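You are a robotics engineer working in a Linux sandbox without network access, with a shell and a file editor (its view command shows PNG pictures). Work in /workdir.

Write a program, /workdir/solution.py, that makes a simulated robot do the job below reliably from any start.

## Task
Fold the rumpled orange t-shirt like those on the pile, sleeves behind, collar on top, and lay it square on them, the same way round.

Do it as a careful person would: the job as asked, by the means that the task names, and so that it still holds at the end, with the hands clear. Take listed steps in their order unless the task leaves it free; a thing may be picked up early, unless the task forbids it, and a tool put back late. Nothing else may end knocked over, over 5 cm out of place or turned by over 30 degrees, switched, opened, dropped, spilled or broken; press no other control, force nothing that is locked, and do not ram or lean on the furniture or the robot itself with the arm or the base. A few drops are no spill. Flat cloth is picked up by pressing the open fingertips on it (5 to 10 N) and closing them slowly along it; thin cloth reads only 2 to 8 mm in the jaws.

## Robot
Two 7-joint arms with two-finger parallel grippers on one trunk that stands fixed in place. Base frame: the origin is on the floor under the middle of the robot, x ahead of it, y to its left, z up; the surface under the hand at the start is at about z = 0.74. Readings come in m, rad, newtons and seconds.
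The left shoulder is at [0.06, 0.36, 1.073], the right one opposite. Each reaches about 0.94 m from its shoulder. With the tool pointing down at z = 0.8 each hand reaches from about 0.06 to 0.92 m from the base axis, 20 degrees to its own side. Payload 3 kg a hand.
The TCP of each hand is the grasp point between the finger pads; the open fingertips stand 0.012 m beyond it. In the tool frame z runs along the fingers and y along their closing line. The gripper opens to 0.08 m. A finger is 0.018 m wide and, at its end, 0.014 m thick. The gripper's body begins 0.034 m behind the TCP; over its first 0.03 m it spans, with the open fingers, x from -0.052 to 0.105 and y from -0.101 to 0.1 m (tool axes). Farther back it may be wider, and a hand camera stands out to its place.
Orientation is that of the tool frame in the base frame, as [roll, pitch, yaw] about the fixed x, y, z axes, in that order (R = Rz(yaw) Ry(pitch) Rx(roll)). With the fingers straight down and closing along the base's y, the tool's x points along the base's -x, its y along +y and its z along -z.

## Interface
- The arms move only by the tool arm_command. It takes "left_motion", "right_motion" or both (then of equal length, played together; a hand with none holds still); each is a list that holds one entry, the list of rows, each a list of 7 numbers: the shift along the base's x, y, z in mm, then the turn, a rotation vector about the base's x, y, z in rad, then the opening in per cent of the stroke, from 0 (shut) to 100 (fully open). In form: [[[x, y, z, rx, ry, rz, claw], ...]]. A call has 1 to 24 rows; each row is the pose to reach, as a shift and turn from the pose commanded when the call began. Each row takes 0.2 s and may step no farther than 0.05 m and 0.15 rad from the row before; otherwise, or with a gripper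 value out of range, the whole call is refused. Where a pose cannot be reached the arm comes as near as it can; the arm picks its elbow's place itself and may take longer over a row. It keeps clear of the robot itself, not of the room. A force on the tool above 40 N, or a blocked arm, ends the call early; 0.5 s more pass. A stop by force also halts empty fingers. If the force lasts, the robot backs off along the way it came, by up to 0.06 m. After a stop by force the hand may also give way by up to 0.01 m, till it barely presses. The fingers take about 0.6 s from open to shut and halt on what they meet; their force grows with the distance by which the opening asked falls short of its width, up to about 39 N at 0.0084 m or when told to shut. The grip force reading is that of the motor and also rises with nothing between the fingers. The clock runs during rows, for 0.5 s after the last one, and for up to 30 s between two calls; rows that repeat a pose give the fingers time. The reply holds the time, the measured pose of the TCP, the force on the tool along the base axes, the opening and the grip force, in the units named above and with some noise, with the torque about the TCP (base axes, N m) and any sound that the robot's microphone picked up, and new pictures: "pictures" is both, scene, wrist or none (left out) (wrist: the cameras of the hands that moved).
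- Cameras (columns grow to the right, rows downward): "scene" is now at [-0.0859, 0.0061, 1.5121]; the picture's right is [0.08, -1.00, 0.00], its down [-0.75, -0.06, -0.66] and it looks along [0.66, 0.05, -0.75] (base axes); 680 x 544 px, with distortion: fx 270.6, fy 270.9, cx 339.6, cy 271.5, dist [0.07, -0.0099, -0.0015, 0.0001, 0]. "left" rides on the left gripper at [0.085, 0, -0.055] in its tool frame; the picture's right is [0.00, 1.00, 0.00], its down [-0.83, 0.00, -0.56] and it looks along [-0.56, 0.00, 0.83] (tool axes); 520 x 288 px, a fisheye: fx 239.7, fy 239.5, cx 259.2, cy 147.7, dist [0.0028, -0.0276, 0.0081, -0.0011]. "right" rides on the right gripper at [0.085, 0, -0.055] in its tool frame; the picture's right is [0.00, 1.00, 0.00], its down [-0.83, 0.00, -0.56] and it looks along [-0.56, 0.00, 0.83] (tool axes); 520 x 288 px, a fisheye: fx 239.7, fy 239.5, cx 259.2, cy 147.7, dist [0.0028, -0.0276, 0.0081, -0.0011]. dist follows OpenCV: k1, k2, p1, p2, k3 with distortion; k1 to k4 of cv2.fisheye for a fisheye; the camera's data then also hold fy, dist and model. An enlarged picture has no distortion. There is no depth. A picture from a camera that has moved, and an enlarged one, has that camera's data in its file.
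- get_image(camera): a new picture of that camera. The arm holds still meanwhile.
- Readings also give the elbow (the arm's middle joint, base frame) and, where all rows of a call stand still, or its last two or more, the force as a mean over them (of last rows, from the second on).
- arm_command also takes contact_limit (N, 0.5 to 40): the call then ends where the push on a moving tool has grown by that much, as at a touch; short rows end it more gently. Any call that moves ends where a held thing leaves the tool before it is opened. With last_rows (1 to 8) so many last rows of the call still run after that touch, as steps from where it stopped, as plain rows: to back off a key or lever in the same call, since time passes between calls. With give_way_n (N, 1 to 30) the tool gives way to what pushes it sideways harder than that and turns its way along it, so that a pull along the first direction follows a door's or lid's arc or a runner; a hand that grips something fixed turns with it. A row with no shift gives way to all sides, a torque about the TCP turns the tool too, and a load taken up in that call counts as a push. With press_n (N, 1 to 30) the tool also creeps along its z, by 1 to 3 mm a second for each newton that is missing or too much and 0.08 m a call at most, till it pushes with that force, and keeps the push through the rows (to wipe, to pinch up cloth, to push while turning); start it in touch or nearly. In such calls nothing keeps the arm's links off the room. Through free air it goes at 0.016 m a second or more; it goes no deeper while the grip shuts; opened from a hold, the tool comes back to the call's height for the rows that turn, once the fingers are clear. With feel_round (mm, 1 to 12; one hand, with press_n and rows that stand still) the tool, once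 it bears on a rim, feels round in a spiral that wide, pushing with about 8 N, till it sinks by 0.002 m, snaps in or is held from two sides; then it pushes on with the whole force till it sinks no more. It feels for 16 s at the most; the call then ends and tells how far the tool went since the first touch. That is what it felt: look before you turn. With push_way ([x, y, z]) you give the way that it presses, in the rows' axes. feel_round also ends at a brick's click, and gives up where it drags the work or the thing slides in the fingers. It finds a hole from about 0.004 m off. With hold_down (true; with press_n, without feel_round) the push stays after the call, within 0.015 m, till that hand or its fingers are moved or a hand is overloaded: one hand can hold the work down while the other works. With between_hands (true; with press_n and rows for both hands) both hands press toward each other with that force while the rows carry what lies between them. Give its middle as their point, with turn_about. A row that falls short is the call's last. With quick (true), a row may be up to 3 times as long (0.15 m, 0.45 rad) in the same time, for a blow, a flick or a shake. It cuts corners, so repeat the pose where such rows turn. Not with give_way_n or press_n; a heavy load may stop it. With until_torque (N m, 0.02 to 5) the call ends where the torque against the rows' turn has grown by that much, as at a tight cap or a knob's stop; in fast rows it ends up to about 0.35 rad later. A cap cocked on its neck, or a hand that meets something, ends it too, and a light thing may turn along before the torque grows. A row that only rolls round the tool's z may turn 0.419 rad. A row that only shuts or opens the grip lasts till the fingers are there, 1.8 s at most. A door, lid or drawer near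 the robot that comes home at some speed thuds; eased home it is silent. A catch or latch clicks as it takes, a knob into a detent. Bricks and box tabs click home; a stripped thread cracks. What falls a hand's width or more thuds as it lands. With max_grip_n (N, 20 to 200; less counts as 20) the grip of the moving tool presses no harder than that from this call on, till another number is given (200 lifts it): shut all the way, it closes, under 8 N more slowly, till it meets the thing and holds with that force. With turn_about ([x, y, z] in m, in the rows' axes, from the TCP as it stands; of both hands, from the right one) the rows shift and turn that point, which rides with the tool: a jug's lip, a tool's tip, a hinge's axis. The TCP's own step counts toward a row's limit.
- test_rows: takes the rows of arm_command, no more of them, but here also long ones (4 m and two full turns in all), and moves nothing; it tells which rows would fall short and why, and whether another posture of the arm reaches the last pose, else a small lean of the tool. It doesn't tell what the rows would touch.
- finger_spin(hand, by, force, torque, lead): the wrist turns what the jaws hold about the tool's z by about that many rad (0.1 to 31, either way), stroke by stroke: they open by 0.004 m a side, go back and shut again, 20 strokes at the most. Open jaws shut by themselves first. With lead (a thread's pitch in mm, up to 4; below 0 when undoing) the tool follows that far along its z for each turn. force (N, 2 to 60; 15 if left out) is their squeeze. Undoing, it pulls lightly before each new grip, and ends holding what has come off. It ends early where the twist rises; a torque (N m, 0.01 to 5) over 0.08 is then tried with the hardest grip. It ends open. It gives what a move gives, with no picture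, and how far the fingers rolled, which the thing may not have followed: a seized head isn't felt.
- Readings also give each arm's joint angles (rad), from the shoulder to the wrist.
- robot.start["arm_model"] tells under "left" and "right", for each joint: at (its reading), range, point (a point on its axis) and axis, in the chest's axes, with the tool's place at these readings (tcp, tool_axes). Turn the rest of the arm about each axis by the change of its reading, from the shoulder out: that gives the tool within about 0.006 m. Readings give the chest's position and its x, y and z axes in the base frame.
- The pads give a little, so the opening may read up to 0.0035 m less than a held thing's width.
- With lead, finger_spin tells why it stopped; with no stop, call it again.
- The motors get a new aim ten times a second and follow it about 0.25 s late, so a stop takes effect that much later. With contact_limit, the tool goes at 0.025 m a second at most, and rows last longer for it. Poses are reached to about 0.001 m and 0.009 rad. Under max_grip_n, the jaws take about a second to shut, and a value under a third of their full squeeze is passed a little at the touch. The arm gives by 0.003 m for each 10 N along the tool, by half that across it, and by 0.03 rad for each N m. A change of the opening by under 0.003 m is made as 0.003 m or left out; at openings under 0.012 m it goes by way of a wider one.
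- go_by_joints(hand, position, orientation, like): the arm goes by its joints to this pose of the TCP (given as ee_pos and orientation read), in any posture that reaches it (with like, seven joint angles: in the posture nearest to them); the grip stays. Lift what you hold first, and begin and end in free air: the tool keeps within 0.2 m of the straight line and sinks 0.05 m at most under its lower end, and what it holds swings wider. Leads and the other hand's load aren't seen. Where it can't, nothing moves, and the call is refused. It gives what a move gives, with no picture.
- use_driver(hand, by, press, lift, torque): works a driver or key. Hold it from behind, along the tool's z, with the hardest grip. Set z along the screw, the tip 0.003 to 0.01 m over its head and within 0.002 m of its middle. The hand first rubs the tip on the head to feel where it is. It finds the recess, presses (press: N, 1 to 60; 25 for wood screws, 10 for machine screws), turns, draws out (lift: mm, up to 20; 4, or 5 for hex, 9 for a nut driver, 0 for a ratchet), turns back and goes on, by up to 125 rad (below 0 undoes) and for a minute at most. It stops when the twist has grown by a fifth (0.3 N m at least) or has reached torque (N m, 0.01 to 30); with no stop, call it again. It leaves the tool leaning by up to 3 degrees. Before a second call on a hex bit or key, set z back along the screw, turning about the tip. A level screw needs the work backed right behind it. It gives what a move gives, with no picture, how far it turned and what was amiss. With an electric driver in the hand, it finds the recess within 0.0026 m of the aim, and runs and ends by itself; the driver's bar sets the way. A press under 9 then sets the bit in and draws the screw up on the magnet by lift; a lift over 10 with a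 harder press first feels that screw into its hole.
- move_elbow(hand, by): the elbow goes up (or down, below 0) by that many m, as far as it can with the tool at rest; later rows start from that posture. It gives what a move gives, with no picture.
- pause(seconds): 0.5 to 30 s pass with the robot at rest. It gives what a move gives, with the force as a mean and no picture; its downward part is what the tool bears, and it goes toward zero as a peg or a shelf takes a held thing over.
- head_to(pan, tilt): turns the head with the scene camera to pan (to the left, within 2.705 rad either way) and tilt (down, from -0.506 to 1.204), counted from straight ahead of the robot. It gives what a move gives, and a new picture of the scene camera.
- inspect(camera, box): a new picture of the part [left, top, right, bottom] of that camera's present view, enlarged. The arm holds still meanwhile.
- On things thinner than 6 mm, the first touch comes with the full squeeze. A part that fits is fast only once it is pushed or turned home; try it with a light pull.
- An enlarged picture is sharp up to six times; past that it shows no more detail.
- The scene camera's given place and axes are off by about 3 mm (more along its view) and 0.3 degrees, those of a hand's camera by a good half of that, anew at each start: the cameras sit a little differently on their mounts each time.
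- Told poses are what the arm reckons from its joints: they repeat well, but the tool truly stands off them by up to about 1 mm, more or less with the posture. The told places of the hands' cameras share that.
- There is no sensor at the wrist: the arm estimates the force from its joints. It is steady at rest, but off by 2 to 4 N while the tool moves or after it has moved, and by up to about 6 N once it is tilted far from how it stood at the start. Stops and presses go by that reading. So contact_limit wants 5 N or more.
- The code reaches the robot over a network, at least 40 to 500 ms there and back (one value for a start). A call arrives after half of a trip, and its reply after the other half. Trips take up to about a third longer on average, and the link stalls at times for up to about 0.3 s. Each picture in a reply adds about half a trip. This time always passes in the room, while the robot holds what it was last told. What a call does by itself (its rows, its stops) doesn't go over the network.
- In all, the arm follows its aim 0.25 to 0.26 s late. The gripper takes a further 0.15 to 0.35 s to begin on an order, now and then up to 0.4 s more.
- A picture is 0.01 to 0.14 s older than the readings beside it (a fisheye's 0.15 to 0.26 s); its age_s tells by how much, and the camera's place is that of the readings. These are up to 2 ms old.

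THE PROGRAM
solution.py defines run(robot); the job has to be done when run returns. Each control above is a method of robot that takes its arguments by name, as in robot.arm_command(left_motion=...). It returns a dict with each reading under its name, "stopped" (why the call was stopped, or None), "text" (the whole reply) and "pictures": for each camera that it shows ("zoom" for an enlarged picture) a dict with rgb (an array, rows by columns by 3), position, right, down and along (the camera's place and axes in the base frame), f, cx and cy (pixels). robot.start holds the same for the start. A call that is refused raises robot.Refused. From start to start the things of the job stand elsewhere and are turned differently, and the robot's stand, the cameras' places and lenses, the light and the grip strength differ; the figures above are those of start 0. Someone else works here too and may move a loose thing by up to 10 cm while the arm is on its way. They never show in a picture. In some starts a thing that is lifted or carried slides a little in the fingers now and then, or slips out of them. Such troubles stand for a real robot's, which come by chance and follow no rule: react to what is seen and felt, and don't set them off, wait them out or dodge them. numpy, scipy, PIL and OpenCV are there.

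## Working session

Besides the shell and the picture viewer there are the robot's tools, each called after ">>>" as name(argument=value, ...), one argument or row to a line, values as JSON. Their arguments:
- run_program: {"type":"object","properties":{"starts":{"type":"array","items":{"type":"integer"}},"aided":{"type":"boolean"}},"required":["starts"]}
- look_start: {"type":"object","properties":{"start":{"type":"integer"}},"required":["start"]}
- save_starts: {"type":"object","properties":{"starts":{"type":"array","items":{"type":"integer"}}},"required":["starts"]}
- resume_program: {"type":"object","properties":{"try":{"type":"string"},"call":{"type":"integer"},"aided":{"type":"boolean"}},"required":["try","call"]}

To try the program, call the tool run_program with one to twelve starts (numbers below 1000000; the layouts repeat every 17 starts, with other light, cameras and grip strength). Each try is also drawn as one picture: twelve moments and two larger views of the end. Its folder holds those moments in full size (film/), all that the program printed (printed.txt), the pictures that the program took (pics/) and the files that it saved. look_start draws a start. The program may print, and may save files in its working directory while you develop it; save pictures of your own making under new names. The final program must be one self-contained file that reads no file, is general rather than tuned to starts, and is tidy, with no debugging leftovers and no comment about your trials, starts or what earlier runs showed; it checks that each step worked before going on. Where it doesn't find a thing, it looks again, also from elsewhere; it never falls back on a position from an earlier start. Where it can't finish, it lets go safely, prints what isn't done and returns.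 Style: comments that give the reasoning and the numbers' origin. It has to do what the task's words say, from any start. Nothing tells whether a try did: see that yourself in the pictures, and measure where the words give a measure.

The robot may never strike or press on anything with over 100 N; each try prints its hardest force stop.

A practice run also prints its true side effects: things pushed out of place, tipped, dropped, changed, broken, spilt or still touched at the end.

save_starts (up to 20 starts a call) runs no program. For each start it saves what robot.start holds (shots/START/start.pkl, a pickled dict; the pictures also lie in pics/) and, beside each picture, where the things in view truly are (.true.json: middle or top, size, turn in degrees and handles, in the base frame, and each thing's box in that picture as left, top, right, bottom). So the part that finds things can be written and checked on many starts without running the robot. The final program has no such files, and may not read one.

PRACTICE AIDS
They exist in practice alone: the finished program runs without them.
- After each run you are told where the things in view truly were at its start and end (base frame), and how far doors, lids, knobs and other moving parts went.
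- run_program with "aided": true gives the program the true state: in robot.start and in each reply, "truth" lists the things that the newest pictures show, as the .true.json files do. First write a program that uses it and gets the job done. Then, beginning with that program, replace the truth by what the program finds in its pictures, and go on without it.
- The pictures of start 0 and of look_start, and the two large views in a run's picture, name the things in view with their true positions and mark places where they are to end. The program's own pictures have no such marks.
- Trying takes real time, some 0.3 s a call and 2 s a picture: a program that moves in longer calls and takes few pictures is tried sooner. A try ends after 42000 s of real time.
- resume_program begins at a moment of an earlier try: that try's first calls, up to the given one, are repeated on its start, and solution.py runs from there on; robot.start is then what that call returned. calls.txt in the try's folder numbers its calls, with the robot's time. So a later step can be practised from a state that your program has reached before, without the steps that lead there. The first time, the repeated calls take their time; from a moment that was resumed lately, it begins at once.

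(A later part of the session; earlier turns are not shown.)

```bash
cd /workdir/dev; cat c_hands.py
```

```text
# ---------------------------------------------------------------- the workplace

def choose_site(table, pile):
    """Where the flat shirt is to lie: a frame at its collar, with v toward the hem."""
    x, y, angle = (g.ravel() for g in np.meshgrid(table.near + np.arange(-0.005, 0.3, 0.01), np.arange(-0.15, 0.4, 0.01),
                                                  np.arange(-0.6, 0.61, 0.1)))

    def place(u, v):
        return np.stack([x + v * np.cos(angle) - u * np.sin(angle), y + v * np.sin(angle) + u * np.cos(angle)], -1)

    def over(excess):
        return np.maximum(excess, 0)

    cost = 0.15 * abs(angle) + 0.1 * abs(y) + 0.1 * x
    for u, v in CUT:
        room = table.room(place(u, LENGTH - v))
        cost += 0.2 * over(0.03 - room) + 10 * over(-0.005 - room) + 10 * over(0.05 - pile.beyond(place(u, LENGTH - v)))
    for hand in HANDS:
        def stretch(u, v):
            return np.linalg.norm(place(SIDE[hand] * u, v) - shoulder(hand)[:2], axis=1)

        # The hands work at the collar, shoulders and sleeves, and out to the hem and a little beyond.
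        for u, v in ((0.07, 0.02), (0.125, 0.05), (0.26, 0.08)):
            cost += 10 * over(CRAMPED + 0.015 - stretch(u, v))
        cost += 3 * over(stretch(0.125, 0.48) - 0.89) + over(stretch(0.14, 0.42) - 0.76) + 2 * over(stretch(-0.045, 0.11) - 0.76)
        cost += 10 * over(place(SIDE[hand] * 0.14, 0.42)[:, 0] + 0.15 - table.far)
        # A hand at a sleeve's tip spans 0.1 m to the side.
        beside = place(SIDE[hand] * 0.35, 0.11)
        cost += 1 * over(0.02 - pile.beyond(beside)) + 10 * over(beside[:, 1] + 0.04 - table.left)
    best = np.argmin(cost)
    DEV("site", x[best].round(3), y[best].round(3), angle[best].round(2), cost[best].round(3))  #DEV
    return Frame(np.array([x[best], y[best]]), float(angle[best]))


class Grip(NamedTuple):
    """A hand's pose with its open fingertips on the table, and the way into the cloth along its jaws."""
    pose: Pose
    inward: np.ndarray
    cost: float


class Worker:
    """Looking at the table, and picking up and putting down cloth."""

    def __init__(self, robot):
        self.arms = Arms(robot)
        self.eyes = Eyes(robot)
        self.table = find_table(self.eyes.scene)
        self.top = TOLD_TOP
        self.pile = None
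        self.site = None

    def above(self, xy, height):
        """The TCP's place with the fingertips so high over the table."""
        return at(xy, self.top + TIP + height)

    def park(self, hands=HANDS, first=()):
        """Raises the hands out of the scene camera's view, well away from the walls."""
        arms = self.arms
        aside = {"left": min(0.38, self.table.left - 0.17), "right": -0.38}
        last = {**arms.pose, **(first[-1] if first else {})}
        rise = {h: arms.aim(h, at(last[h].pos, max(last[h].pos[2], self.top + 0.16)), claw=last[h].claw) for h in hands}
        parked = {h: arms.aim(h, [0.55, aside[h], self.top + 0.36], -SIDE[h] * 0.5, 45) for h in hands}
        if first or any(dist(parked[h].pos, arms.pose[h].pos) > 0.02 for h in hands):
            arms.move(*first, rise, parked)
        for hand in hands:
            arms.untwist(hand)

    # ------------------------------------------------------------ looking

    def survey(self):
        self.park()
        for pan in (-0.3, 0.3, None):
            wide = self.overview()
            piles = [s for s in wide.shapes() if s.print_centre() is not None and s.area > 0.88 * np.prod(s.box()[1])]
            if piles:
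                break
            if pan is None:
                raise GiveUp("no pile of folded shirts is in view")
            self.eyes.turn(pan)
        self.table = find_table(wide.cam)
        self.feel_table(wide)
        self.pile = self.measure_folded(piles[0].centre, self.top + 0.04)
        self.park(["right"])
        # A hand's camera is near and well mounted, so its view of the print corrects the scene camera.
        seen = self.eyes.enlarged(self.pile.top, self.pile.print_at - 0.1, self.pile.print_at + 0.1).shapes()
        if seen and seen[0].print_centre() is not None:
            self.eyes.offset += at(self.pile.print_at - seen[0].print_centre(), 0)
        self.site = choose_site(self.table, self.pile)
        DEV("survey", np.round(self.table, 3), self.top, self.eyes.offset.round(4))  #DEV

    def feel_table(self, wide):
        """Touches a bare spot, as gently as cloth is pressed, to learn the table's height."""
        bare = ndimage.distance_transform_edt(~wide.orange) * wide.cell > 0.14
        bare &= (self.table.room(wide.xy) > 0.16) & (np.linalg.norm(wide.xy - shoulder("left")[:2], axis=-1) > CRAMPED + 0.05)
        spots = wide.xy[bare]
        xy = spots[np.argmin(np.linalg.norm(spots - (0.55, 0.25), axis=1))]
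        arms = self.arms
        arms.move({"left": arms.aim("left", self.above(xy, 0.15))}, {"left": arms.aim("left", self.above(xy, 0.025))})
        for _ in range(3):
            self.press(["left"], 6, 10)
            if arms.force("left") > 4:
                self.top = arms.pose["left"].pos[2] - TIP
                return self.park(["left"])
        raise GiveUp("the table isn't where it was told to be")

    def overview(self):
        t = self.table
        return Plan(self.eyes.take("scene"), self.top + 0.003, (t.near - 0.04, t.right), (t.far - 0.015, t.left), 0.004)

    def follow_pile(self, cam):
        """Notices from its print whether someone has moved the pile."""
        pile = self.pile
        plan = Plan(cam, pile.top, pile.print_at - 0.2, pile.print_at + 0.2, 0.003)
        pale = ndimage.binary_closing(ndimage.binary_fill_holes(plan.orange) & ~plan.orange, iterations=3)
        labels, count = ndimage.label(pale)
        patches = [plan.xy[labels == k] for k in range(1, count + 1)]
        shifts = [p.mean(0) - pile.print_at for p in patches if len(p) * plan.cell**2 > 2 * PRINT_RADIUS**2]
        shift = min(shifts, key=np.linalg.norm, default=np.zeros(2))
        if 0.015 < np.linalg.norm(shift) < 0.13:
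            DEV("PILE MOVED", shift)  #DEV
            self.pile = pile._replace(frame=pile.frame._replace(origin=pile.frame.origin + shift), print_at=pile.print_at + shift)
            self.site = choose_site(self.table, self.pile)

    def beside_pile(self, plan):
        """The cells that the pile neither covers nor hides from this camera."""
        eye, corners = plan.cam["position"], self.pile.corners(0.012)
        cast = eye[:2] + (corners - eye[:2]) * (eye[2] - plan.z) / (eye[2] - self.pile.top)
        return ~plan.inside(np.vstack([corners, cast]))

    def look(self):
        """The shirt's outline on the table."""
        for pan in (-0.3, 0.3, None):
            wide = self.overview()
            self.follow_pile(wide.cam)
            shapes = wide.shapes(self.beside_pile(wide))
            if shapes:
                plan = self.eyes.enlarged(wide.z, shapes[0].points.min(0) - 0.04, shapes[0].points.max(0) + 0.04)
                shapes = plan.shapes(self.beside_pile(plan) & (self.table.room(plan.xy) > -0.04))
            if shapes:
                KEEP("look", cam=plan.cam, lo=plan.low, hi=plan.xy[-1, -1], site=tuple(self.site))  #DEV
                return shapes[0]
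            if pan is not None:
                self.eyes.turn(pan)
        raise GiveUp("the shirt isn't on the table")

    def viewpoints(self, hand, xy, z, asides=(0.0,)):
        """Poses with the hand's camera 0.38 m over a point, or so far aside of that; none if out of reach."""
        now = self.arms.pose[hand].yaw
        options = [(math.inf, [])]
        for yaw in now + np.arange(-3.6, 3.7, 0.2):
            for slant in (0.0, 0.2, 0.4):
                # The part of the view that the fingers leave free looks 0.42 rad off the tool's axis.
                pose = Pose(np.zeros(3), yaw, -way(yaw) * (0.42 - slant), 100)
                pos = at(xy - way(yaw) * 0.38 * math.tan(slant), z + 0.38) - pose.rotation().apply([0.085, 0, -0.055])
                poses = [pose.shifted(pos + at(normal(way(yaw)) * aside, 0)) for aside in asides]
                if all(reaches(hand, p.pos, p.lean) and wrist_room(hand, p.pos, yaw) > 0.3 and self.table.clears(p)
                       and dist(p.pos[:2], shoulder(hand)[:2]) > CRAMPED for p in poses):
                    options.append((abs(yaw - now) + 6 * slant, poses))
        return min(options, key=lambda o: o[0])[1]

    def look_down(self, hand, xy, z, asides=(0.0,)):
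        poses = self.viewpoints(hand, xy, z, asides)
        if not poses:
            raise Mishap("a hand's camera can't be brought over the cloth")
        cams = []
        for pose in poses:
            # The repeated pose lets the arm settle, since the picture is older than the reading.
            self.arms.move({hand: pose}, {hand: pose})
            cams.append(self.eyes.take(hand))
        return cams

    def measure_folded(self, xy, top):
        """Measures a folded shirt near xy from two sides; the parallax of its print gives its height."""
        cams = self.look_down("right", xy, top, (-0.05, 0.05))
        KEEP("folded", cam=cams[0], cams=cams, lo=xy - 0.2, hi=xy + 0.2)  #DEV

        def nearest(shapes):
            shape = min(shapes, key=lambda s: dist(s.centre, xy), default=None)
            if shape is None or shape.print_centre() is None:
                raise Mishap("no print shows on top of the folded shirt")
            return shape

        eyes = np.array([cam["position"] for cam in cams])
        rays = [nearest(Plan(cam, top, xy - 0.22, xy + 0.22).shapes()).print_centre() - cam["position"][:2] for cam in cams]
        scale = (eyes[1] - eyes[0])[:2] @ (rays[0] - rays[1]) / dist(*rays)**2
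        top = eyes[:, 2].mean() - scale * (eyes[:, 2].mean() - top)
        plans = [Plan(cam, top, xy - 0.22, xy + 0.22) for cam in cams]
        shape = nearest(plans[0].shapes(ndimage.binary_fill_holes(plans[1].orange)))
        frame, size = shape.box()
        # The print lies toward the fold, so the collar is at the other end.
        print_at = shape.print_centre()
        frame = frame._replace(angle=min(frame.angle + np.arange(4) * math.pi / 2,
                                         key=lambda a: way(a) @ (print_at - frame.origin)))
        frame = frame._replace(angle=wrap(frame.angle))
        size = np.ptp(frame.own(shape.rim), axis=0)
        DEV("folded", frame.origin.round(3), round(math.degrees(frame.angle), 1), size.round(3), "top", round(top, 3), "print", frame.own(print_at).round(3), "fill", round(shape.area / np.prod(size), 3), _PILE[0])  #DEV
        return Folded(frame, size, float(top), print_at, shape)

    # ------------------------------------------------------------ handling cloth

    def grips(self, hand, spot, turn=0.0, askew=1.6, rise=0.0, claw=45):
        """The ways for a hand to pinch at a spot, best first.

        The jaws close toward the cloth, one fingertip on it and one just off its edge; at most
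        `askew` rad off that line where reach or walls demand it. The wrist keeps room for `turn`.
        """
        found = []
        for off in np.arange(-1.5, 1.6, 0.3):
            # Across a pointed tip, the fingers must stand farther in to find cloth under them.
            xy = spot.xy + spot.inward * (0.016 + (0.014 if spot.pointed else -0.004) * abs(math.sin(off)))
            if abs(off) > askew + 0.01 or dist(xy, shoulder(hand)[:2]) < CRAMPED - 0.02 or self.table.room(xy) < 0.005:
                continue
            closing = heading(spot.inward) + off
            for yaw in closing + (np.arange(-3, 4) + 0.5) * math.pi:
                if min(wrist_room(hand, xy, yaw), wrist_room(hand, xy, yaw + turn)) < 0.55:
                    continue
                # Only a lean about the closing line keeps both fingertips down; the camera's side has less room.
                ahead = way(yaw) @ outward(hand, xy) > 0
                lean = lean_to_reach(hand, self.above(xy, rise), way(yaw) * (1 if ahead else -1), 0.2 if ahead else 0.6)
                if lean is None:
                    continue
                size = np.linalg.norm(lean)
                pose = Pose(self.above(xy, rise + TIP * (math.cos(size) - 1) + HALF_FINGER * math.sin(size)), yaw, lean, claw)
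                if self.table.clears(pose) and self.clears_pile(pose):
                    cost = abs(off) + 2 * size + 0.1 * abs(yaw + turn + SIDE[hand] * 0.7)
                    found.append(Grip(pose, way(closing) * math.cos(off), cost))
        return sorted(found, key=lambda g: g.cost)

    def clears_pile(self, pose):
        """The underside of the gripper's body is hardly higher over the table than the pile is."""
        under = pose.body()[::2]
        rim = np.vstack([np.linspace(a, b, 8) for a in under for b in under])
        return not ((self.pile.beyond(rim[:, :2]) < 0.005) & (rim[:, 2] < self.pile.top)).any()

    def grip_pair(self, spots, turn=0.0, **options):
        """The best grips of both hands at two spots, the left hand at the left one; None if there are none."""
        spots = sorted(spots, key=lambda s: -s.xy[1])
        lefts, rights = (self.grips(hand, spot, turn, **options) for hand, spot in zip(HANDS, spots))
        pairs = sorted(((a, b) for a in lefts for b in rights), key=lambda p: p[0].cost + p[1].cost)
        return next((dict(zip(HANDS, pair)) for pair in pairs if apart(pair[0].pose, pair[1].pose)), None)

    def press(self, hands, force, rows=4):
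        self.arms.move({**{h: self.arms.pose[h] for h in hands}, "rows": rows}, press_n=force, push_way=[0, 0, -1])

    def pinch(self, grips, thick=0.003, force=6):
        """Presses the open fingertips on the cloth and closes them along it."""
        if not grips:
            raise Mishap("the cloth is out of the hands' reach")
        arms = self.arms

        def over(height):
            return {h: g.pose.shifted(UP * height) for h, g in grips.items()}

        hover = {h: arms.aim(h, p.pos, p.yaw, p.claw, p.lean) for h, p in over(0.13).items()}
        arms.move(hover, over(thick + 0.025), {**over(thick + 0.004), "rows": 2})
        self.press(grips, force)
        if min(arms.force(h) for h in grips) < force / 2:
            self.press(grips, force)
        felt = {h: arms.pose[h].pos[2] - g.pose.pos[2] for h, g in grips.items()}
        DEV("   thickness", {h: round(1000 * v, 1) for h, v in felt.items()}, {h: round(g.cost, 2) for h, g in grips.items()})  #DEV
        # Jaws that shut while they bear on the bare table jam, so there the push is taken off first.
        ready = {h: arms.pose[h].shifted(UP * (0.0025 if felt[h] < 0.0008 else 0)) for h in grips}
        # Going inward while closing, the outer finger does most of the travel and the cloth stays put.
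        shut = {h: ready[h].shifted(at(g.inward * 0.009, 0))._replace(claw=0) for h, g in grips.items()}
        arms.move(*([ready] if min(felt.values()) < 0.0008 else []), {**shut, "rows": 4}, {**shut, "rows": 3})

    def carry(self, *stages):
        """Moves with cloth in the jaws, and checks that it is still there."""
        self.arms.move(*stages)
        self.check_held([h for h in HANDS if h in stages[-1]])

    def check_held(self, hands):
        if not all(self.arms.holds(h) for h in hands):
            raise Mishap("the cloth isn't in the jaws")

    def let_go(self, hands, claw=35, sweep=(0.0, 0.0)):
        """Opens just wide enough to free the cloth, waits for the fingers, and parks."""
        opened = {h: self.arms.pose[h].shifted(UP * 0.0025)._replace(claw=claw) for h in hands}
        away = {h: p.shifted(at(sweep, 0.02)) for h, p in opened.items()}
        self.park(hands, [opened, {**opened, "rows": 4}, {**away, "rows": 2}])
```

```bash
cd /workdir/dev; cat d_job.py
```

```text
# ---------------------------------------------------------------- the job

BITE = 0.034         # cloth that a pinch gathers from the edge: the 16 mm inset and half of the opening
HALF_WIDTH = 0.09    # the side folds' distance from the middle; rounding adds a few mm


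class Job(Worker):

    # ------------------------------------------------------------ unfolding

    def spread_out(self):
        """Gets the shirt flat and face down at the site, collar toward the robot."""
        last, failed = None, []
        for _ in range(ROUNDS):
            shape = self.look()
            flat = shape.flat_frame()
            placed = flat is not None and self.at_site(flat)
            if placed and shape.print_centre() is None:
                return shape, flat
            kind, grips, turn = ("rope", None, 0) if placed else self.choose_hold(shape, last, failed)
            DEV("HOLD", kind, round(turn, 2), "placed" if placed else "")  #DEV
            try:
                if grips:
                    self.pinch(grips, 0.008 if kind == "ends" else 0.004)
                    self.lay_flat(kind, turn)
                elif placed:
                    # It is face up. Its left side must come to the right hand, and that is where a rope's held end goes.
                    self.lay_rope(shape.spot(flat.place(SHOULDER * [-1, 1])))
                else:
                    # After a failure, another side of the cloth is tried.
                    self.lay_rope(self.true_tip(shape, way(self.site.angle + 2.0 * (failed.count("rope") // 2))))
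                last, failed = kind, []
            except Mishap as mishap:
                DEV("MISHAP", mishap)  #DEV
                failed.append(kind)
                if self.recover():
                    last, failed = "rope", []
        raise GiveUp("the shirt could not be spread out")

    def at_site(self, frame):
        return abs(wrap(frame.angle - self.site.angle - math.pi)) < 0.3 and dist(frame.place([0, LENGTH]), self.site.origin) < 0.07

    def choose_hold(self, shape, last, failed):
        """The best two-handed hold that the outline offers, its grips and the turn that squares it; else a rope."""
        across = normal(way(self.site.angle))
        holds = [("hem", shape.hem_corners()), ("shoulders", shape.shoulders())]
        if last == "rope":
            holds.append(("ends", [shape.tip(across), shape.tip(-across)]))
        # A hold that has just not given a flat shirt comes last; one that went wrong twice is left out.
        for kind, spots in sorted(holds, key=lambda hold: hold[0] == last):
            if spots is None or failed.count(kind) > 1:
                continue
            line = unit(spots[0].xy - spots[1].xy)
            turn = wrap(heading(across) - heading(line if line[1] > 0 else -line))
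            # With one hand behind the other, the arms would meet.
            grips = self.grip_pair(spots, turn) if abs(line[1]) > 0.4 else None
            if grips:
                return kind, grips, turn
        return "rope", None, 0

    def true_tip(self, shape, toward):
        """The cloth's tip on one side. The scene camera casts high folds over it, so a hand's camera looks too."""
        plan = shape.plan
        xy = shape.tip(toward).xy - toward * 0.05
        hand = next((h for h in HANDS if self.viewpoints(h, xy, self.top)), None)
        if hand is None:
            return shape.tip(toward)
        cam = self.look_down(hand, xy, self.top)[0]
        KEEP("tip", cam=cam, lo=xy - 0.2, hi=xy + 0.2)  #DEV
        top_view = Plan(cam, plan.z, plan.low, plan.xy[-1, -1] + plan.cell / 2)
        unseen = ~top_view.seen | (np.linalg.norm(plan.xy - xy, axis=-1) > 0.14)
        return (plan.shapes(shape.mask & (top_view.orange | unseen)) or [shape])[0].tip(toward)

    def lay_rope(self, spot, rise=0.0):
        """Hangs the shirt from one point and lays it out in a line, which puts the point farthest from it at the other end."""
        options = [(grip.cost + (0.5 if hand == "right" else 0), hand, grip)
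                   for hand in HANDS for grip in self.grips(hand, spot, rise=rise)[:1]]
        if not options:
            raise Mishap("the cloth's tip is out of reach")
        _, hand, grip = min(options, key=lambda o: o[0])
        DEV("ROPE", hand, spot.xy.round(3), spot.inward.round(2))  #DEV
        self.park([h for h in HANDS if h != hand])
        self.pinch({hand: grip}, 0.01)
        self.trail(hand)

    def trail(self, hand):
        """Lays what one hand holds across the site, the held end to the right. It hangs about 0.5 m long."""
        arms = self.arms
        now = arms.pose[hand].pos
        self.carry({hand: arms.aim(hand, at(now, max(now[2], self.top + 0.15)))})
        start = next((u for u in np.arange(0.28, 0, -0.02) if in_reach(hand, self.above(self.site.place([u, 0.15]), 0.53))), 0)
        path = [(start, 0.53), (start - 0.06, 0.42), (-0.17, 0.05), (-0.23, 0.02)]
        self.carry(*({hand: arms.aim(hand, self.above(self.site.place([u, 0.15]), height))} for u, height in path))
        self.let_go([hand])

    def lay_flat(self, kind, turn):
        """Hangs the shirt between both hands and draws it out on the site, so that friction smooths it."""
        arms, site = self.arms, self.site
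        yaw = {h: arms.pose[h].yaw + turn for h in HANDS}
        width = dist(arms.pose["left"].pos, arms.pose["right"].pos)

        def line(v, height, lean=None):
            return {h: arms.aim(h, self.above(site.place([SIDE[h] * width / 2, v]), height), yaw[h], lean=lean) for h in HANDS}

        def out_to(v, height):
            lines = [line(v - back, height) for back in np.arange(0, 0.15, 0.01)]
            return next((poses for poses in lines if all(in_reach(h, poses[h].pos) for h in HANDS)), lines[-1])

        self.carry({h: arms.aim(h, arms.pose[h].pos + UP * 0.12) for h in HANDS})
        # Each path starts with the lower end just free and slants down, dragging it some 5 cm.
        if kind == "hem":
            back = -way(site.angle)
            path = [line(0.15, 0.46), line(-0.06, 0.44, back * 0.5), line(0.35, 0.06), line(LENGTH - 0.024, 0.012)]
        elif kind == "shoulders":
            path = [line(0.3, 0.42), out_to(0.51, 0.39), line(0.12, 0.05), line(0.068, 0.012)]
        else:
            self.carry(line(0.25, 0.42))
            width = 0.56
            arms.try_move({**line(0.25, 0.42), "step": 0.01}, contact_limit=6)
            self.check_held(HANDS)
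            width = dist(arms.pose["left"].pos, arms.pose["right"].pos) - 0.012
            path = [line(0.25, 0.42), out_to(0.47, 0.38), line(0.14, 0.05), line(0.09, 0.012)]
        self.carry(*path)
        self.let_go(HANDS)

    def recover(self):
        """Parks the hands after a miss, slip or stop; tells whether cloth that still hung was laid as a rope."""
        arms = self.arms
        hanging = [h for h in HANDS if arms.holds(h) and arms.pose[h].pos[2] > self.top + 0.1][:1]
        try:
            self.let_go([h for h in HANDS if h not in hanging])
            if hanging:
                self.trail(hanging[0])
        except Mishap:
            self.free_hands()
            return False
        return bool(hanging)

    def free_hands(self):
        """Opens and parks one hand at a time, so that neither is in the other's way."""
        for hand in 2 * sorted(HANDS, key=lambda h: -self.arms.pose[h].pos[2]):
            try:
                self.let_go([hand])
            except Mishap:
                self.arms.untwist(hand)

    # ------------------------------------------------------------ folding

    @staticmethod
    def sleeve(shape, frame, side):
        """The outermost point of a sleeve; side is the sign of u, so 1 on the robot's right."""
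        uv = frame.own(shape.rim) * [side, 1]
        best = np.argmax(np.where(uv[:, 1] > 0.18, uv[:, 0], -1))
        return Spot(shape.rim[best], -side * normal(way(frame.angle)))

    def spread_sleeves(self, shape, frame):
        """Draws the sleeves out against each other until both lie as they are cut."""
        arms = self.arms
        for _ in range(2):
            spots = [self.sleeve(shape, frame, side) for side in (1, -1)]
            tips = abs(frame.own([spot.xy for spot in spots]))
            DEV("sleeves", tips.round(3).tolist())  #DEV
            if tips[:, 0].min() > SLEEVE_TIP[0] - 0.015:
                break
            self.pinch(self.grip_pair(spots, askew=0.9), 0.005)
            self.carry({h: arms.pose[h].shifted(UP * 0.025) for h in HANDS})
            out = {h: arms.aim(h, self.above(frame.place((SLEEVE_TIP - [BITE - 0.004, 0]) * [-SIDE[h], 1]), 0.025)) for h in HANDS}
            arms.try_move({**out, "step": 0.01}, contact_limit=6)
            self.carry({h: arms.aim(h, self.above(arms.pose[h].pos, 0.008)) for h in HANDS})
            self.let_go(HANDS)
            shape = self.look()
            frame = shape.flat_frame()
            if frame is None:
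                raise Mishap("the shirt didn't stay flat")
        return shape, frame

    def fold_in(self, hand, spot, frame):
        """Takes a point of the side over to its mirror image in the fold line; the side follows it."""
        arms = self.arms
        grips = self.grips(hand, spot, askew=0.9)
        self.pinch(grips and {hand: grips[0]})
        u, v = frame.own(spot.xy)
        start = arms.pose[hand].pos[:2]
        # The fold's rounding takes up a few mm of the flap.
        end = frame.place([math.copysign(1, u) * (2 * HALF_WIDTH - (abs(u) - BITE)), v])
        arc = [self.above(start + (end - start) * (1 - math.cos(t)) / 2, 0.003 + 0.003 * t + 0.33 * dist(start, end) * math.sin(t))
               for t in np.linspace(0, math.pi, 8)[1:]]
        self.carry(*({hand: arms.aim(hand, pos)} for pos in arc))
        self.let_go([hand])

    def fold_sides(self, shape, frame):
        """Folds both sides onto the back; returns the strip's outline."""
        for hand in HANDS:
            side = -SIDE[hand]
            self.fold_in(hand, self.sleeve(shape, frame, side), frame)
            shape = self.look()
            uv = frame.own(shape.rim) * [side, 1]
            DEV("side", hand, [round(uv[abs(uv[:, 1] - v) < 0.01, 0].max(initial=-1), 3) for v in (0.02, 0.1, 0.2, 0.3, 0.39)])  #DEV
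            best = np.argmax(np.where(uv[:, 1] < 0.06, uv[:, 0], -1))
            if uv[best, 0] > HALF_WIDTH + 0.045:
                corner = frame.place([side * uv[best, 0], max(uv[best, 1], 0.025)])
                self.fold_in(hand, Spot(corner, -side * normal(way(frame.angle)), False), frame)
                shape = self.look()
        return shape

    def fold_in_half(self, strip, frame):
        """Lifts the collar end, which draws the hem nearer, and lays it over onto the hem."""
        arms = self.arms
        axis = Frame(frame.place([0, LENGTH]), frame.angle + math.pi)
        uv = axis.own(strip.rim)
        end = uv[uv[:, 1] < 0.07, 0]
        middle = (end.min() + end.max()) / 2
        # The hands stand just outside the collar's rib, on the shoulders.
        spots = [Spot(axis.place([u, uv[abs(uv[:, 0] - u) < 0.005, 1].min()]), way(axis.angle), False)
                 for u in (middle + 0.072, middle - 0.072)]
        self.pinch(self.grip_pair(spots, askew=0.3), 0.007)
        held = {h: axis.own(arms.pose[h].pos[:2]) for h in HANDS}
        start = (held["left"] + held["right"]) / 2

        def line(u, v, height, lean=None):
            return {h: arms.aim(h, self.above(axis.place(held[h] - start + [u, v]), height), lean=lean) for h in HANDS}

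        self.carry(line(start[0], start[1] + 0.02, 0.1), line(*start, VAR["lift"]), line(*start, VAR["lift"]))
        u, hem = self.find_hem(axis, start[1])
        # The shoulders end flush with the hem, so the fold comes halfway along the cloth between them.
        land = hem - BITE + VAR["land"]
        radius = (NECK_BASE[1] - 0.01) / 2 - BITE
        fold = land - radius
        DEV("half", start.round(3), "hem", round(u, 3), round(hem, 3), "fold", round(fold, 3))  #DEV
        arc = [line(u, fold + radius * math.sin(t), 0.02 + 0.13 * math.cos(t), -way(axis.angle) * VAR["lean"] * math.sin(t))
               for t in np.linspace(0, math.pi / 2, 5)[1:]]
        self.carry(line(u, min(start[1], fold), 0.15), *arc)
        self.let_go(HANDS, sweep=way(axis.angle) * VAR["sweep"])
        return axis.place([u, hem - 0.105])

    def find_hem(self, axis, v):
        """The middle of the hem's edge, as the hands' cameras see it past the hanging strip."""
        centre = axis.place([0, v + 0.27])
        plans = [Plan(self.eyes.take(h), self.top + 0.008, centre - 0.22, centre + 0.22) for h in HANDS]
        KEEP("hem", cam=plans[0].cam, cams=[p.cam for p in plans], lo=centre - 0.22, hi=centre + 0.22)  #DEV
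        within = (abs(axis.own(plans[0].xy) - [0, v + 0.27]) < [0.16, 0.17]).all(-1)
        shapes = plans[0].shapes(within & plans[1].orange)
        if not shapes:
            raise Mishap("the hem isn't where it should be")
        uv = axis.own(shapes[0].rim)
        near_end = uv[uv[:, 1] > uv[:, 1].max() - 0.06]
        u = (near_end[:, 0].min() + near_end[:, 0].max()) / 2
        return u, float(np.median(near_end[abs(near_end[:, 0] - u) < 0.075, 1]))

    # ------------------------------------------------------------ placing

    def draw_onto_pile(self, packet):
        """Draws the packet by the middle of its right edge, which keeps the sleeves shut in.

        It follows the hand like a trailer with its axle 0.065 m behind its middle. The axle's
        path is a smooth curve that ends square to the pile, and the hand goes ahead of it.
        """
        arms, pile, hand = self.arms, self.pile, "right"
        turn = wrap(pile.frame.angle - packet.frame.angle)
        uv = packet.frame.own(packet.shape.rim)
        edge = packet.frame.place([uv[abs(uv[:, 1]) < 0.02, 0].min(), 0])
        grips = self.grips(hand, Spot(edge, normal(way(packet.frame.angle)), False), turn, askew=0.3, claw=60)
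        self.pinch(grips and {hand: grips[0]}, 0.013, 9)
        yaw = arms.pose[hand].yaw
        bar = 0.065 - packet.frame.own(arms.pose[hand].pos[:2])[0]
        ends = [f.place([0.065, 0]) for f in (packet.frame, pile.frame)]
        ways = [-normal(way(f.angle)) * dist(*ends) for f in (packet.frame, pile.frame)]
        curve = interpolate.CubicHermiteSpline([0, 1], ends, ways)
        shares = np.linspace(0, 1, 25)
        aheads = np.array([unit(d) for d in curve(shares, 1)])
        path = curve(shares) + aheads * (bar + VAR["past"] * shares[:, None])
        gone = np.r_[0, np.cumsum(np.linalg.norm(np.diff(path, axis=0), axis=1))]
        # Low at first; high over the pile, so that the drooping corners clear its edge and don't push it.
        heights = np.interp(gone[-1] - gone, [0, 0.03, 0.08, 0.15, 0.25, 0.33], [0.02, 0.06, 0.105, 0.11, 0.06, 0.02])
        heights = np.minimum(heights + pile.top - self.top, 0.015 + gone)
        stages = [{hand: arms.aim(hand, self.above(xy, height), yaw + wrap(heading(ahead) - heading(aheads[0])),
                                  lean=-ahead * min(0.55, 2.5 * run))}
                  for xy, height, ahead, run in list(zip(path, heights, aheads, gone))[1:]]
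        self.carry(*stages)
        self.let_go([hand], 45)

    def do(self):
        self.survey()
        shape, frame = self.spread_out()
        DEV("FLAT", self.arms.reading["t"])  #DEV
        shape, frame = self.spread_sleeves(shape, frame)
        strip = self.fold_sides(shape, frame)
        xy = self.fold_in_half(strip, frame)
        self.look()
        self.pile = self.measure_folded(self.pile.frame.origin, self.pile.top)
        packet = self.measure_folded(xy, self.top + 0.02)
        self.draw_onto_pile(packet)
        KEEP("end", cam=self.eyes.enlarged(self.pile.top, self.pile.frame.origin - 0.2, self.pile.frame.origin + 0.2).cam)  #DEV
        self.measure_folded(self.pile.frame.origin, self.pile.top + 0.02)
        self.park(["right"])


ROUNDS = 7
VAR = {}


def run(robot):
    k = layout(robot)  #DEV
    VAR.update(lift=0.24, land=0.0, lean=(0.0, 0.35)[k % 2], sweep=(0.0, 0.03)[k // 2 % 2], past=0.026)  #DEV
    DEV(k, VAR)  #DEV
    job = Job(robot)
    try:
        job.do()
    except (Mishap, GiveUp) as reason:
        print("Not done:", reason)
        DEV("NOT DONE", reason)  #DEV
        job.free_hands()
```

```bash
cd /workdir; cat dev/sheet.py dev/raw.py dev/view.py; ls runs/014_start0 runs/014_start0/film; grep -v "rows\|      T" runs/014_start0/full.txt
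```

```text
import sys,glob,pickle,re; sys.path.insert(0,'/workdir/dev')
from core import *
def top(f,res=0.002,size=0.64):
    d=pickle.load(open(f,'rb')); c=(np.array(d['lo'])+d['hi'])/2
    p=Plan(d['cam'],0.743,c-size/2,c+size/2-1e-6,res); im=p.rgb.copy()
    t=d.get('truth')
    if t:
        for n,q in enumerate(t['own_corners']+[t['neck']]):
            i,j=p.index(q[:2]); cv2.circle(im,(int(j),int(i)),3,[(0,0,255),(0,0,255),(0,255,0),(0,255,0),(255,0,255)][n],-1)
    im=im[::-1,::-1].copy()
    cv2.putText(im,re.search(r'start(\d+)',f).group(1)+' '+f.split('/')[-1][:-4],(3,14),0,0.5,(255,255,0),1)
    return im
def grid(rows,out):
    n=max(map(len,rows)); z=np.zeros_like([r for r in rows if r][0][0])
    cv2.imwrite(out,np.vstack([np.hstack(r+[z]*(n-len(r))) for r in rows])[...,::-1])
if __name__=='__main__':
    run=sys.argv[1]; pat=sys.argv[2]; res=float(sys.argv[3]); rows=[]
    for k in sys.argv[4:]:
        rows.append([top(f,res) for f in sorted(glob.glob(f'/workdir/runs/{run}_start{k}/k*.pkl')) if re.search(pat,f)])
    grid(rows,'/workdir/pics/a.png')
import sys,glob,pickle,re,cv2,numpy as np
def raw(f,w=560):
    im=pickle.load(open(f,'rb'))['cam']['rgb']; k=min(w/im.shape[1],w*0.8/im.shape[0])
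    im=cv2.resize(im,None,fx=k,fy=k,interpolation=cv2.INTER_AREA); out=np.zeros((int(w*0.8)+1,w+1,3),np.uint8); out[:im.shape[0],:im.shape[1]]=im
    cv2.putText(out,f.split('/')[-2]+' '+f.split('/')[-1][:-4],(3,14),0,0.5,(255,255,0),1); return out
if __name__=='__main__':
    sys.path.insert(0,'/workdir/dev'); from sheet import grid
    pat=sys.argv[1]; w=int(sys.argv[2])
    grid([[raw(f,w) for f in sorted(glob.glob(f'/workdir/runs/{r}/k*.pkl')) if re.search(pat,f)] for r in sys.argv[3:]],'/workdir/pics/a.png')
import sys,pickle; sys.path.insert(0,'/workdir/dev')
from core import *
def gridded(f,res=0.0008,z=0.743,c=None,size=0.6):
    d=pickle.load(open(f,'rb')); c=(np.array(d['lo'])+d['hi'])/2 if c is None else np.array(c)
    lo=np.round((c-size/2)/0.05)*0.05
    p=Plan(d['cam'],z,lo,lo+size-1e-6,res); im=p.rgb[::-1,::-1].copy(); n=im.shape[0]
    for k in np.arange(0,size,0.05):
        i=int(round(n-1-k/res))
        for j in np.arange(0,size,0.05):
            jj=int(round(n-1-j/res)); cv2.drawMarker(im,(jj,i),(0,255,255),cv2.MARKER_CROSS,5,1)
        cv2.putText(im,f'{lo[0]+k:.2f}',(0,i-2),0,0.4,(255,255,0),1); cv2.putText(im,f'{lo[1]+k:.2f}',(i-30,10),0,0.4,(255,255,0),1)
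    t=d.get('truth')
    if t:
        for m,q in enumerate(t['own_corners']+[t['neck']]):
            i,j=p.index(q[:2]); cv2.circle(im,(int(n-1-j),int(n-1-i)),3,[(0,0,255),(0,0,255),(0,255,0),(0,255,0),(255,0,255)][m],-1)
    return im
if __name__=='__main__':
    cv2.imwrite('/workdir/pics/a.png',np.hstack([gridded(f) for f in sys.argv[1:]])[...,::-1])
runs/014_start0:
calls.txt
film
film.png
full.txt
k01_folded.pkl
k02_look.pkl
k03_tip.pkl
k04_look.pkl
k05_look.pkl
k06_look.pkl
k07_look.pkl
pics
printed.txt
solution.py

runs/014_start0/film:
00_0s.png
01_4s.png
02_15s.png
03_30s.png
04_42s.png
05_50s.png
06_63s.png
07_76s.png
08_91s.png
09_103s.png
10_114s.png
11_127s.png
0 {'lift': 0.24, 'land': 0.0, 'lean': 0.0, 'sweep': 0.0, 'past': 0.026}
   keep 1 folded [([0.529, -0.428], -58.0, 0), ([0.525, -0.43], -61.0, 0)]
folded [ 0.525 -0.428] 32.5 [0.176 0.212] top 0.777 print [ 0.002 -0.055] fill 0.936 [([0.529, -0.428], -58.0, 0), ([0.525, -0.43], -61.0, 0)]
site 0.337 0.0 -0.0 0.034
survey [ 0.292  0.992 -0.748  0.652] 0.7403 [-0.0005 -0.0003  0.    ]
   keep 2 look [([0.529, -0.428], -58.0, 0), ([0.525, -0.43], -61.0, 0)]
   flat 46.9 3.5 0.032
   hem 19.2
HOLD rope 0 
   keep 3 tip [([0.529, -0.428], -58.0, 0), ([0.525, -0.43], -61.0, 0)]
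ROPE left [ 0.691 -0.008] [-0.98 -0.18]
   thickness {'left': np.float64(6.1)} {'left': np.float64(0.07)}
   keep 4 look [([0.529, -0.428], -58.0, 0), ([0.525, -0.43], -61.0, 0)]
   flat 19.8 20.0 0.067
   hem 9.8
HOLD ends 0.04 
   thickness {'left': np.float64(2.2), 'right': np.float64(2.7)} {'left': np.float64(0.06), 'right': np.float64(0.04)}
   !! stopped in row 6 (left hand): the force on the tool changed by as much as was asked; the commanded pose now lies on the row's line, as far along as the tool got | stopped in row 6 (left hand): the force on the tool changed by as much as was asked; the commanded pose now lies on the row's line, as far along as the tool got
   keep 5 look [([0.529, -0.428], -58.0, 0), ([0.525, -0.43], -61.0, 0)]
   flat 16.7 24.5 0.105
   hem 1.3
HOLD hem 0.04 
   thickness {'left': np.float64(2.5), 'right': np.float64(2.4)} {'left': np.float64(0.02), 'right': np.float64(0.01)}
   keep 6 look [([0.529, -0.428], -58.0, 0), ([0.525, -0.43], -61.0, 0)]
   flat 2.2 3.9 0.139
FLAT 97.3
sleeves [[0.205, 0.293], [0.192, 0.312]]
   thickness {'left': np.float64(5.0), 'right': np.float64(6.5)} {'left': np.float64(0.07), 'right': np.float64(0.07)}
   !! stopped in row 5 (left hand): the force on the tool changed by as much as was asked; the commanded pose now lies on the row's line, as far along as the tool got | stopped in row 5 (left hand): the force on the tool changed by as much as was asked; the commanded pose now lies on the row's line, as far along as the tool got
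   keep 7 look [([0.529, -0.428], -58.0, 0), ([0.525, -0.43], -61.0, 0)]
   flat 10.1 26.6 0.13
NOT DONE the shirt didn't stay flat
```

```bash
cd /workdir; python3 dev/sheet.py 014 look 0.002 0 1 5 9 16
```

```text
(no output)
```

View /workdir/pics/a.png

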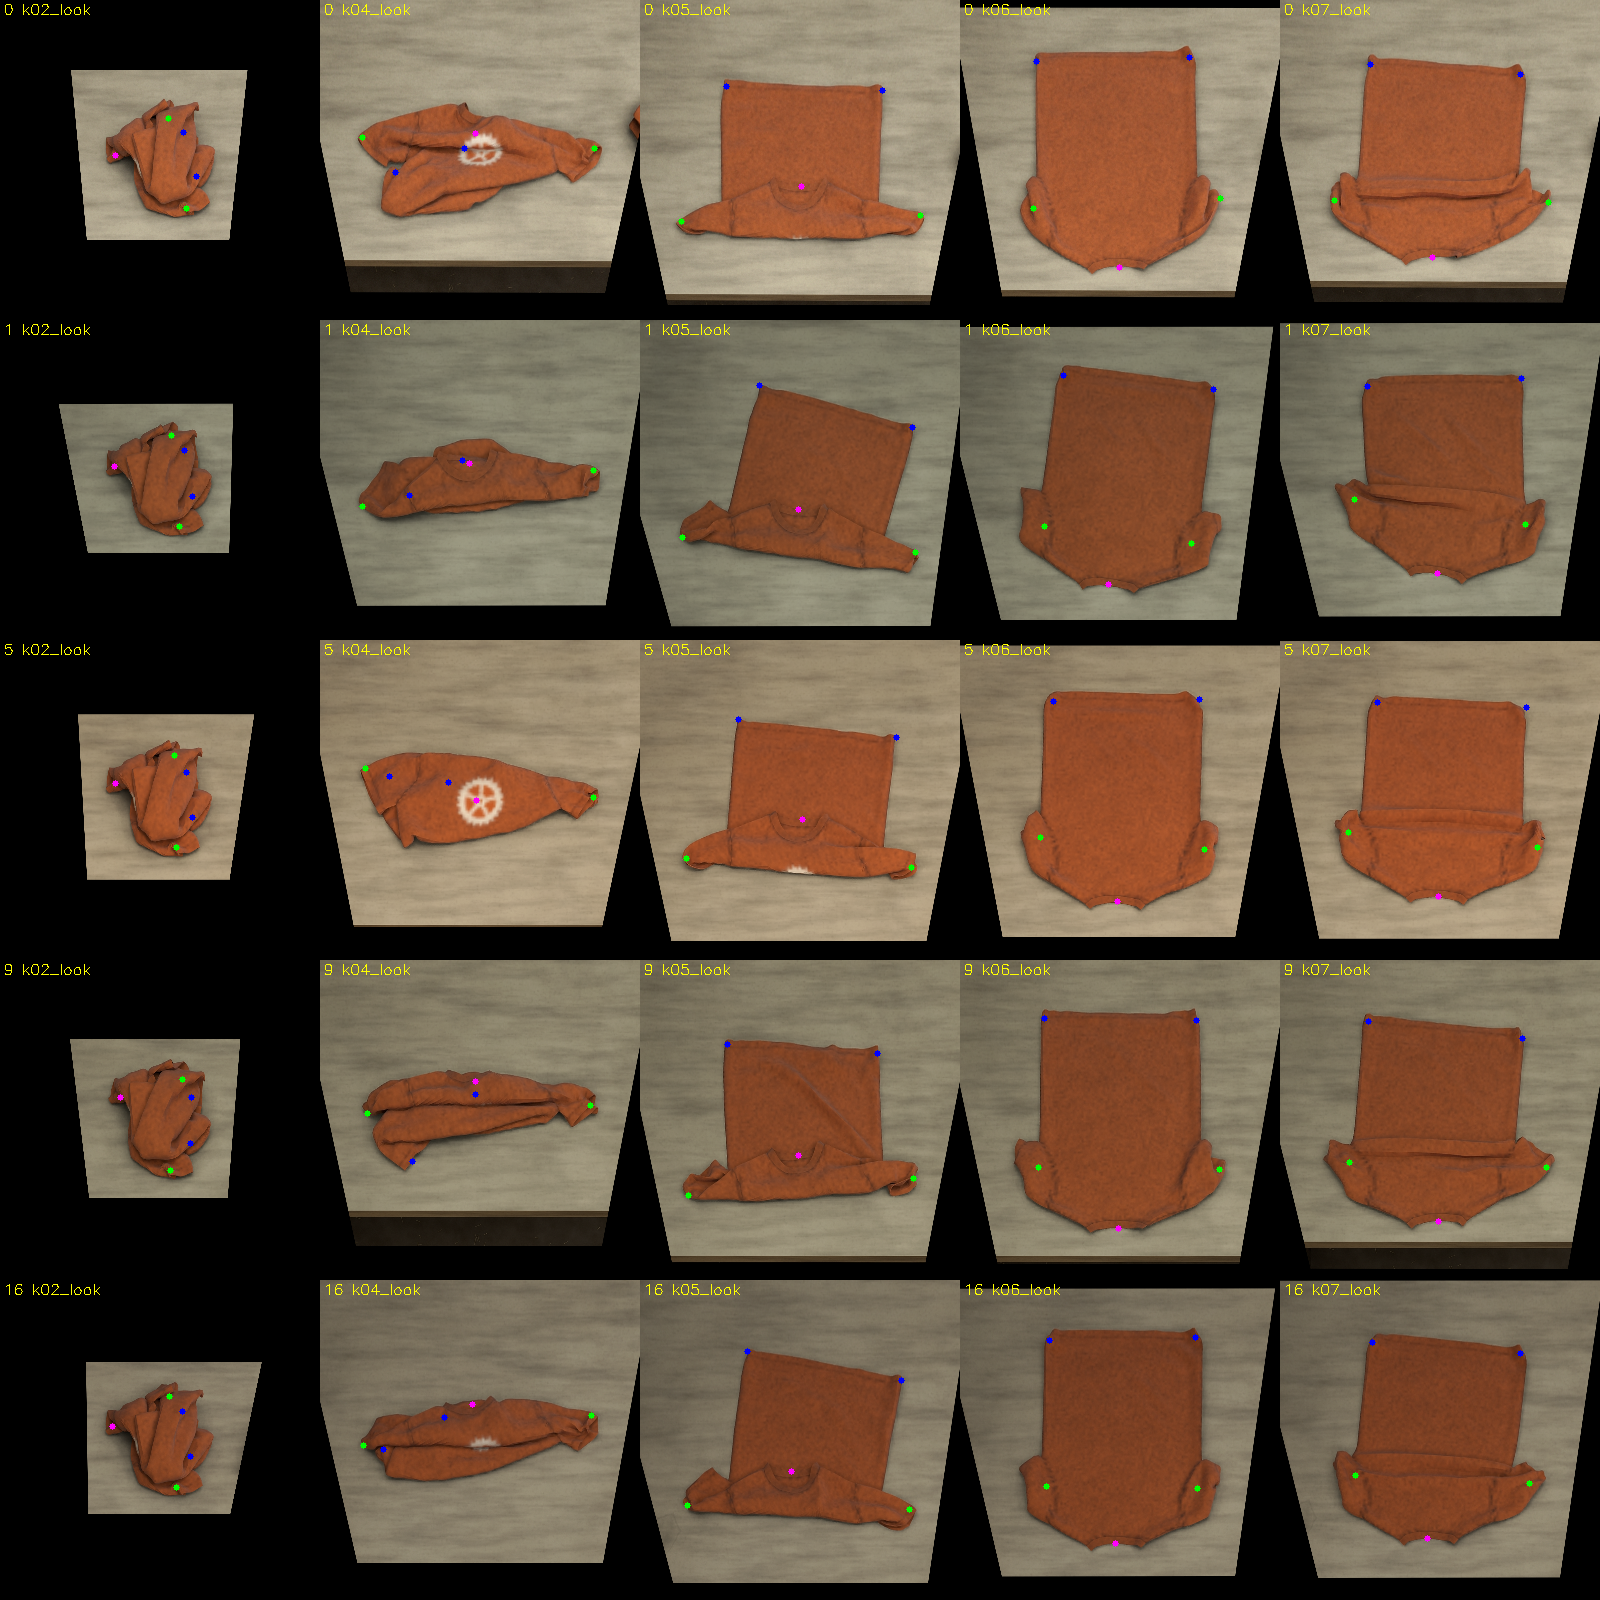

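```bash
cd /workdir; python3 dev/view.py runs/014_start0/k06_look.pkl runs/014_start5/k06_look.pkl; cp pics/a.png pics/b.png; python3 dev/sheet.py 014 look 0.003 3 4 6 7 11 14; for k in 3 4 6 7 11 14; do echo == $k; grep "HOLD\|MISHAP\|  hem\|collar\|  flat\|site\|ROPE" runs/014_start$k/full.txt | tr '\n' ';' | cut -c1-1400; echo; done
```

```text
== 3
site 0.345 0.07 -0.0 0.044;   flat 48.5 3.3 0.031;   hem 21.4;HOLD rope 0 ;ROPE left [0.587 0.107] [-1.   -0.05];   flat 21.9 21.5 0.06;   hem 7.4;   collar 2.4 2;HOLD shoulders -0.27 ;   flat 16.7 32.4 0.082;   hem 7.8;HOLD rope 0 ;ROPE left [0.735 0.118] [-0.97 -0.24];   flat 35.7 28.9 0.063;   hem 9.5;HOLD ends -0.22 ;   flat 25.6 29.5 0.082;   hem 9.7;   collar 2.3 2;HOLD shoulders 0.81 ;   flat 9.9 22.4 0.12;   hem 2.9;HOLD hem 0.16 ;   flat 3.5 4.3 0.138;HOLD rope 0 placed;ROPE left [0.377 0.186] [ 0.91 -0.42];

== 4
site 0.439 0.0 -0.0 0.199;   flat 51.1 4.3 0.033;   hem 21.5;HOLD rope 0 ;ROPE left [0.811 0.085] [-0.99 -0.12];   flat 25.7 19.3 0.066;   hem 10.0;HOLD ends 0.19 ;   flat 15.4 21.1 0.095;   hem 10.8;HOLD rope 0 ;ROPE left [0.781 0.026] [-1.    0.02];   flat 26.4 14.6 0.056;   hem 8.6;HOLD ends -0.01 ;   flat 14.4 15.2 0.096;   hem 12.1;HOLD rope 0 ;ROPE left [0.806 0.051] [-0.93 -0.36];   flat 26.1 20.5 0.057;   hem 7.9;HOLD ends -0.01 ;   flat 17.3 20.6 0.106;   hem 1.4;HOLD hem -0.08 ;

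== 6
site 0.365 0.26 -0.6 0.156;   flat 46.9 3.6 0.031;   hem 21.4;HOLD rope 0 ;ROPE left [0.565 0.116] [-0.78  0.63];   flat 38.1 6.3 0.053;   hem 9.0;   collar 1.8 1;   collar 1.8 1;HOLD ends 0.04 ;   flat 13.9 6.7 0.1;   hem 11.2;   collar 1.4 1;HOLD rope 0 ;ROPE left [ 0.652 -0.003] [-0.66  0.75];   flat 42.7 13.2 0.048;   hem 8.3;HOLD ends 0.09 ;   flat 17.6 24.5 0.112;   hem 1.9;   collar 1.1 2;HOLD hem 0.14 ;   flat 3.9 7.7 0.143;   hem 1.0;   collar 1.1 2;HOLD shoulders -0.02 ;   flat 2.1 2.1 0.142;HOLD rope 0 placed;ROPE left [0.465 0.33 ] [ 0.56 -0.83];

== 7
site 0.333 0.07 -0.1 0.055;   flat 47.6 4.0 0.032;   hem 21.3;HOLD rope 0 ;ROPE left [0.685 0.157] [-1.    0.06];MISHAP the cloth isn't in the jaws;   flat 51.7 10.6 0.036;   hem 16.2;HOLD rope 0 ;ROPE left [0.695 0.18 ] [-0.99  0.12];   flat 23.6 17.1 0.058;   hem 7.4;   collar 2.4 1;HOLD ends -0.21 ;   flat 20.5 15.6 0.083;   hem 11.7;HOLD rope 0 ;ROPE left [0.628 0.191] [-0.99 -0.16];   flat 24.8 22.4 0.061;   hem 8.5;HOLD ends -0.1 ;   flat 20.9 25.6 0.084;   hem 9.9;   collar 2.0 2;HOLD shoulders 0.7 ;   flat 7.3 6.8 0.127;   hem 7.2;HOLD rope 0 ;ROPE left [0.784 0.143] [-0.99  0.15];

== 11
site 0.391 0.01 -0.0 0.099;   flat 46.8 4.0 0.033;   hem 19.4;HOLD rope 0 ;ROPE left [ 0.703 -0.105] [-0.99  0.11];   flat 24.7 18.4 0.068;   hem 11.3;HOLD ends -0.17 ;   flat 12.1 14.6 0.101;   hem 10.2;   collar 1.5 2;HOLD shoulders 0.67 ;   flat 4.8 7.1 0.133;   hem 3.1;   collar 2.1 1;HOLD hem -0.02 ;   flat 3.4 5.6 0.144;   hem 1.9;   collar 1.9 2;HOLD shoulders -0.01 ;   flat 2.8 4.6 0.144;   flat 5.6 11.2 0.138;

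== 14
site 0.355 0.12 -0.1 0.077;   flat 32.9 40.7 0.031;   hem 19.7;HOLD rope 0 ;ROPE left [0.584 0.047] [-0.97  0.23];   flat 31.7 5.9 0.062;   hem 9.6;   collar 2.4 0;HOLD ends -0.08 ;   flat 16.7 23.4 0.109;   hem 1.3;HOLD hem 0.18 ;   flat 3.2 6.4 0.145;   hem 1.2;   collar 1.1 2;HOLD shoulders 0.02 ;   flat 3.3 5.7 0.147;   hem 1.6;   collar 1.3 2;HOLD hem -0.02 ;   flat 3.9 7.9 0.144;   hem 1.0;   collar 0.9 2;HOLD shoulders 0.01 ;   flat 2.8 5.1 0.144;   flat 2.2 3.7 0.136;   flat 8.7 21.3 0.123;
```

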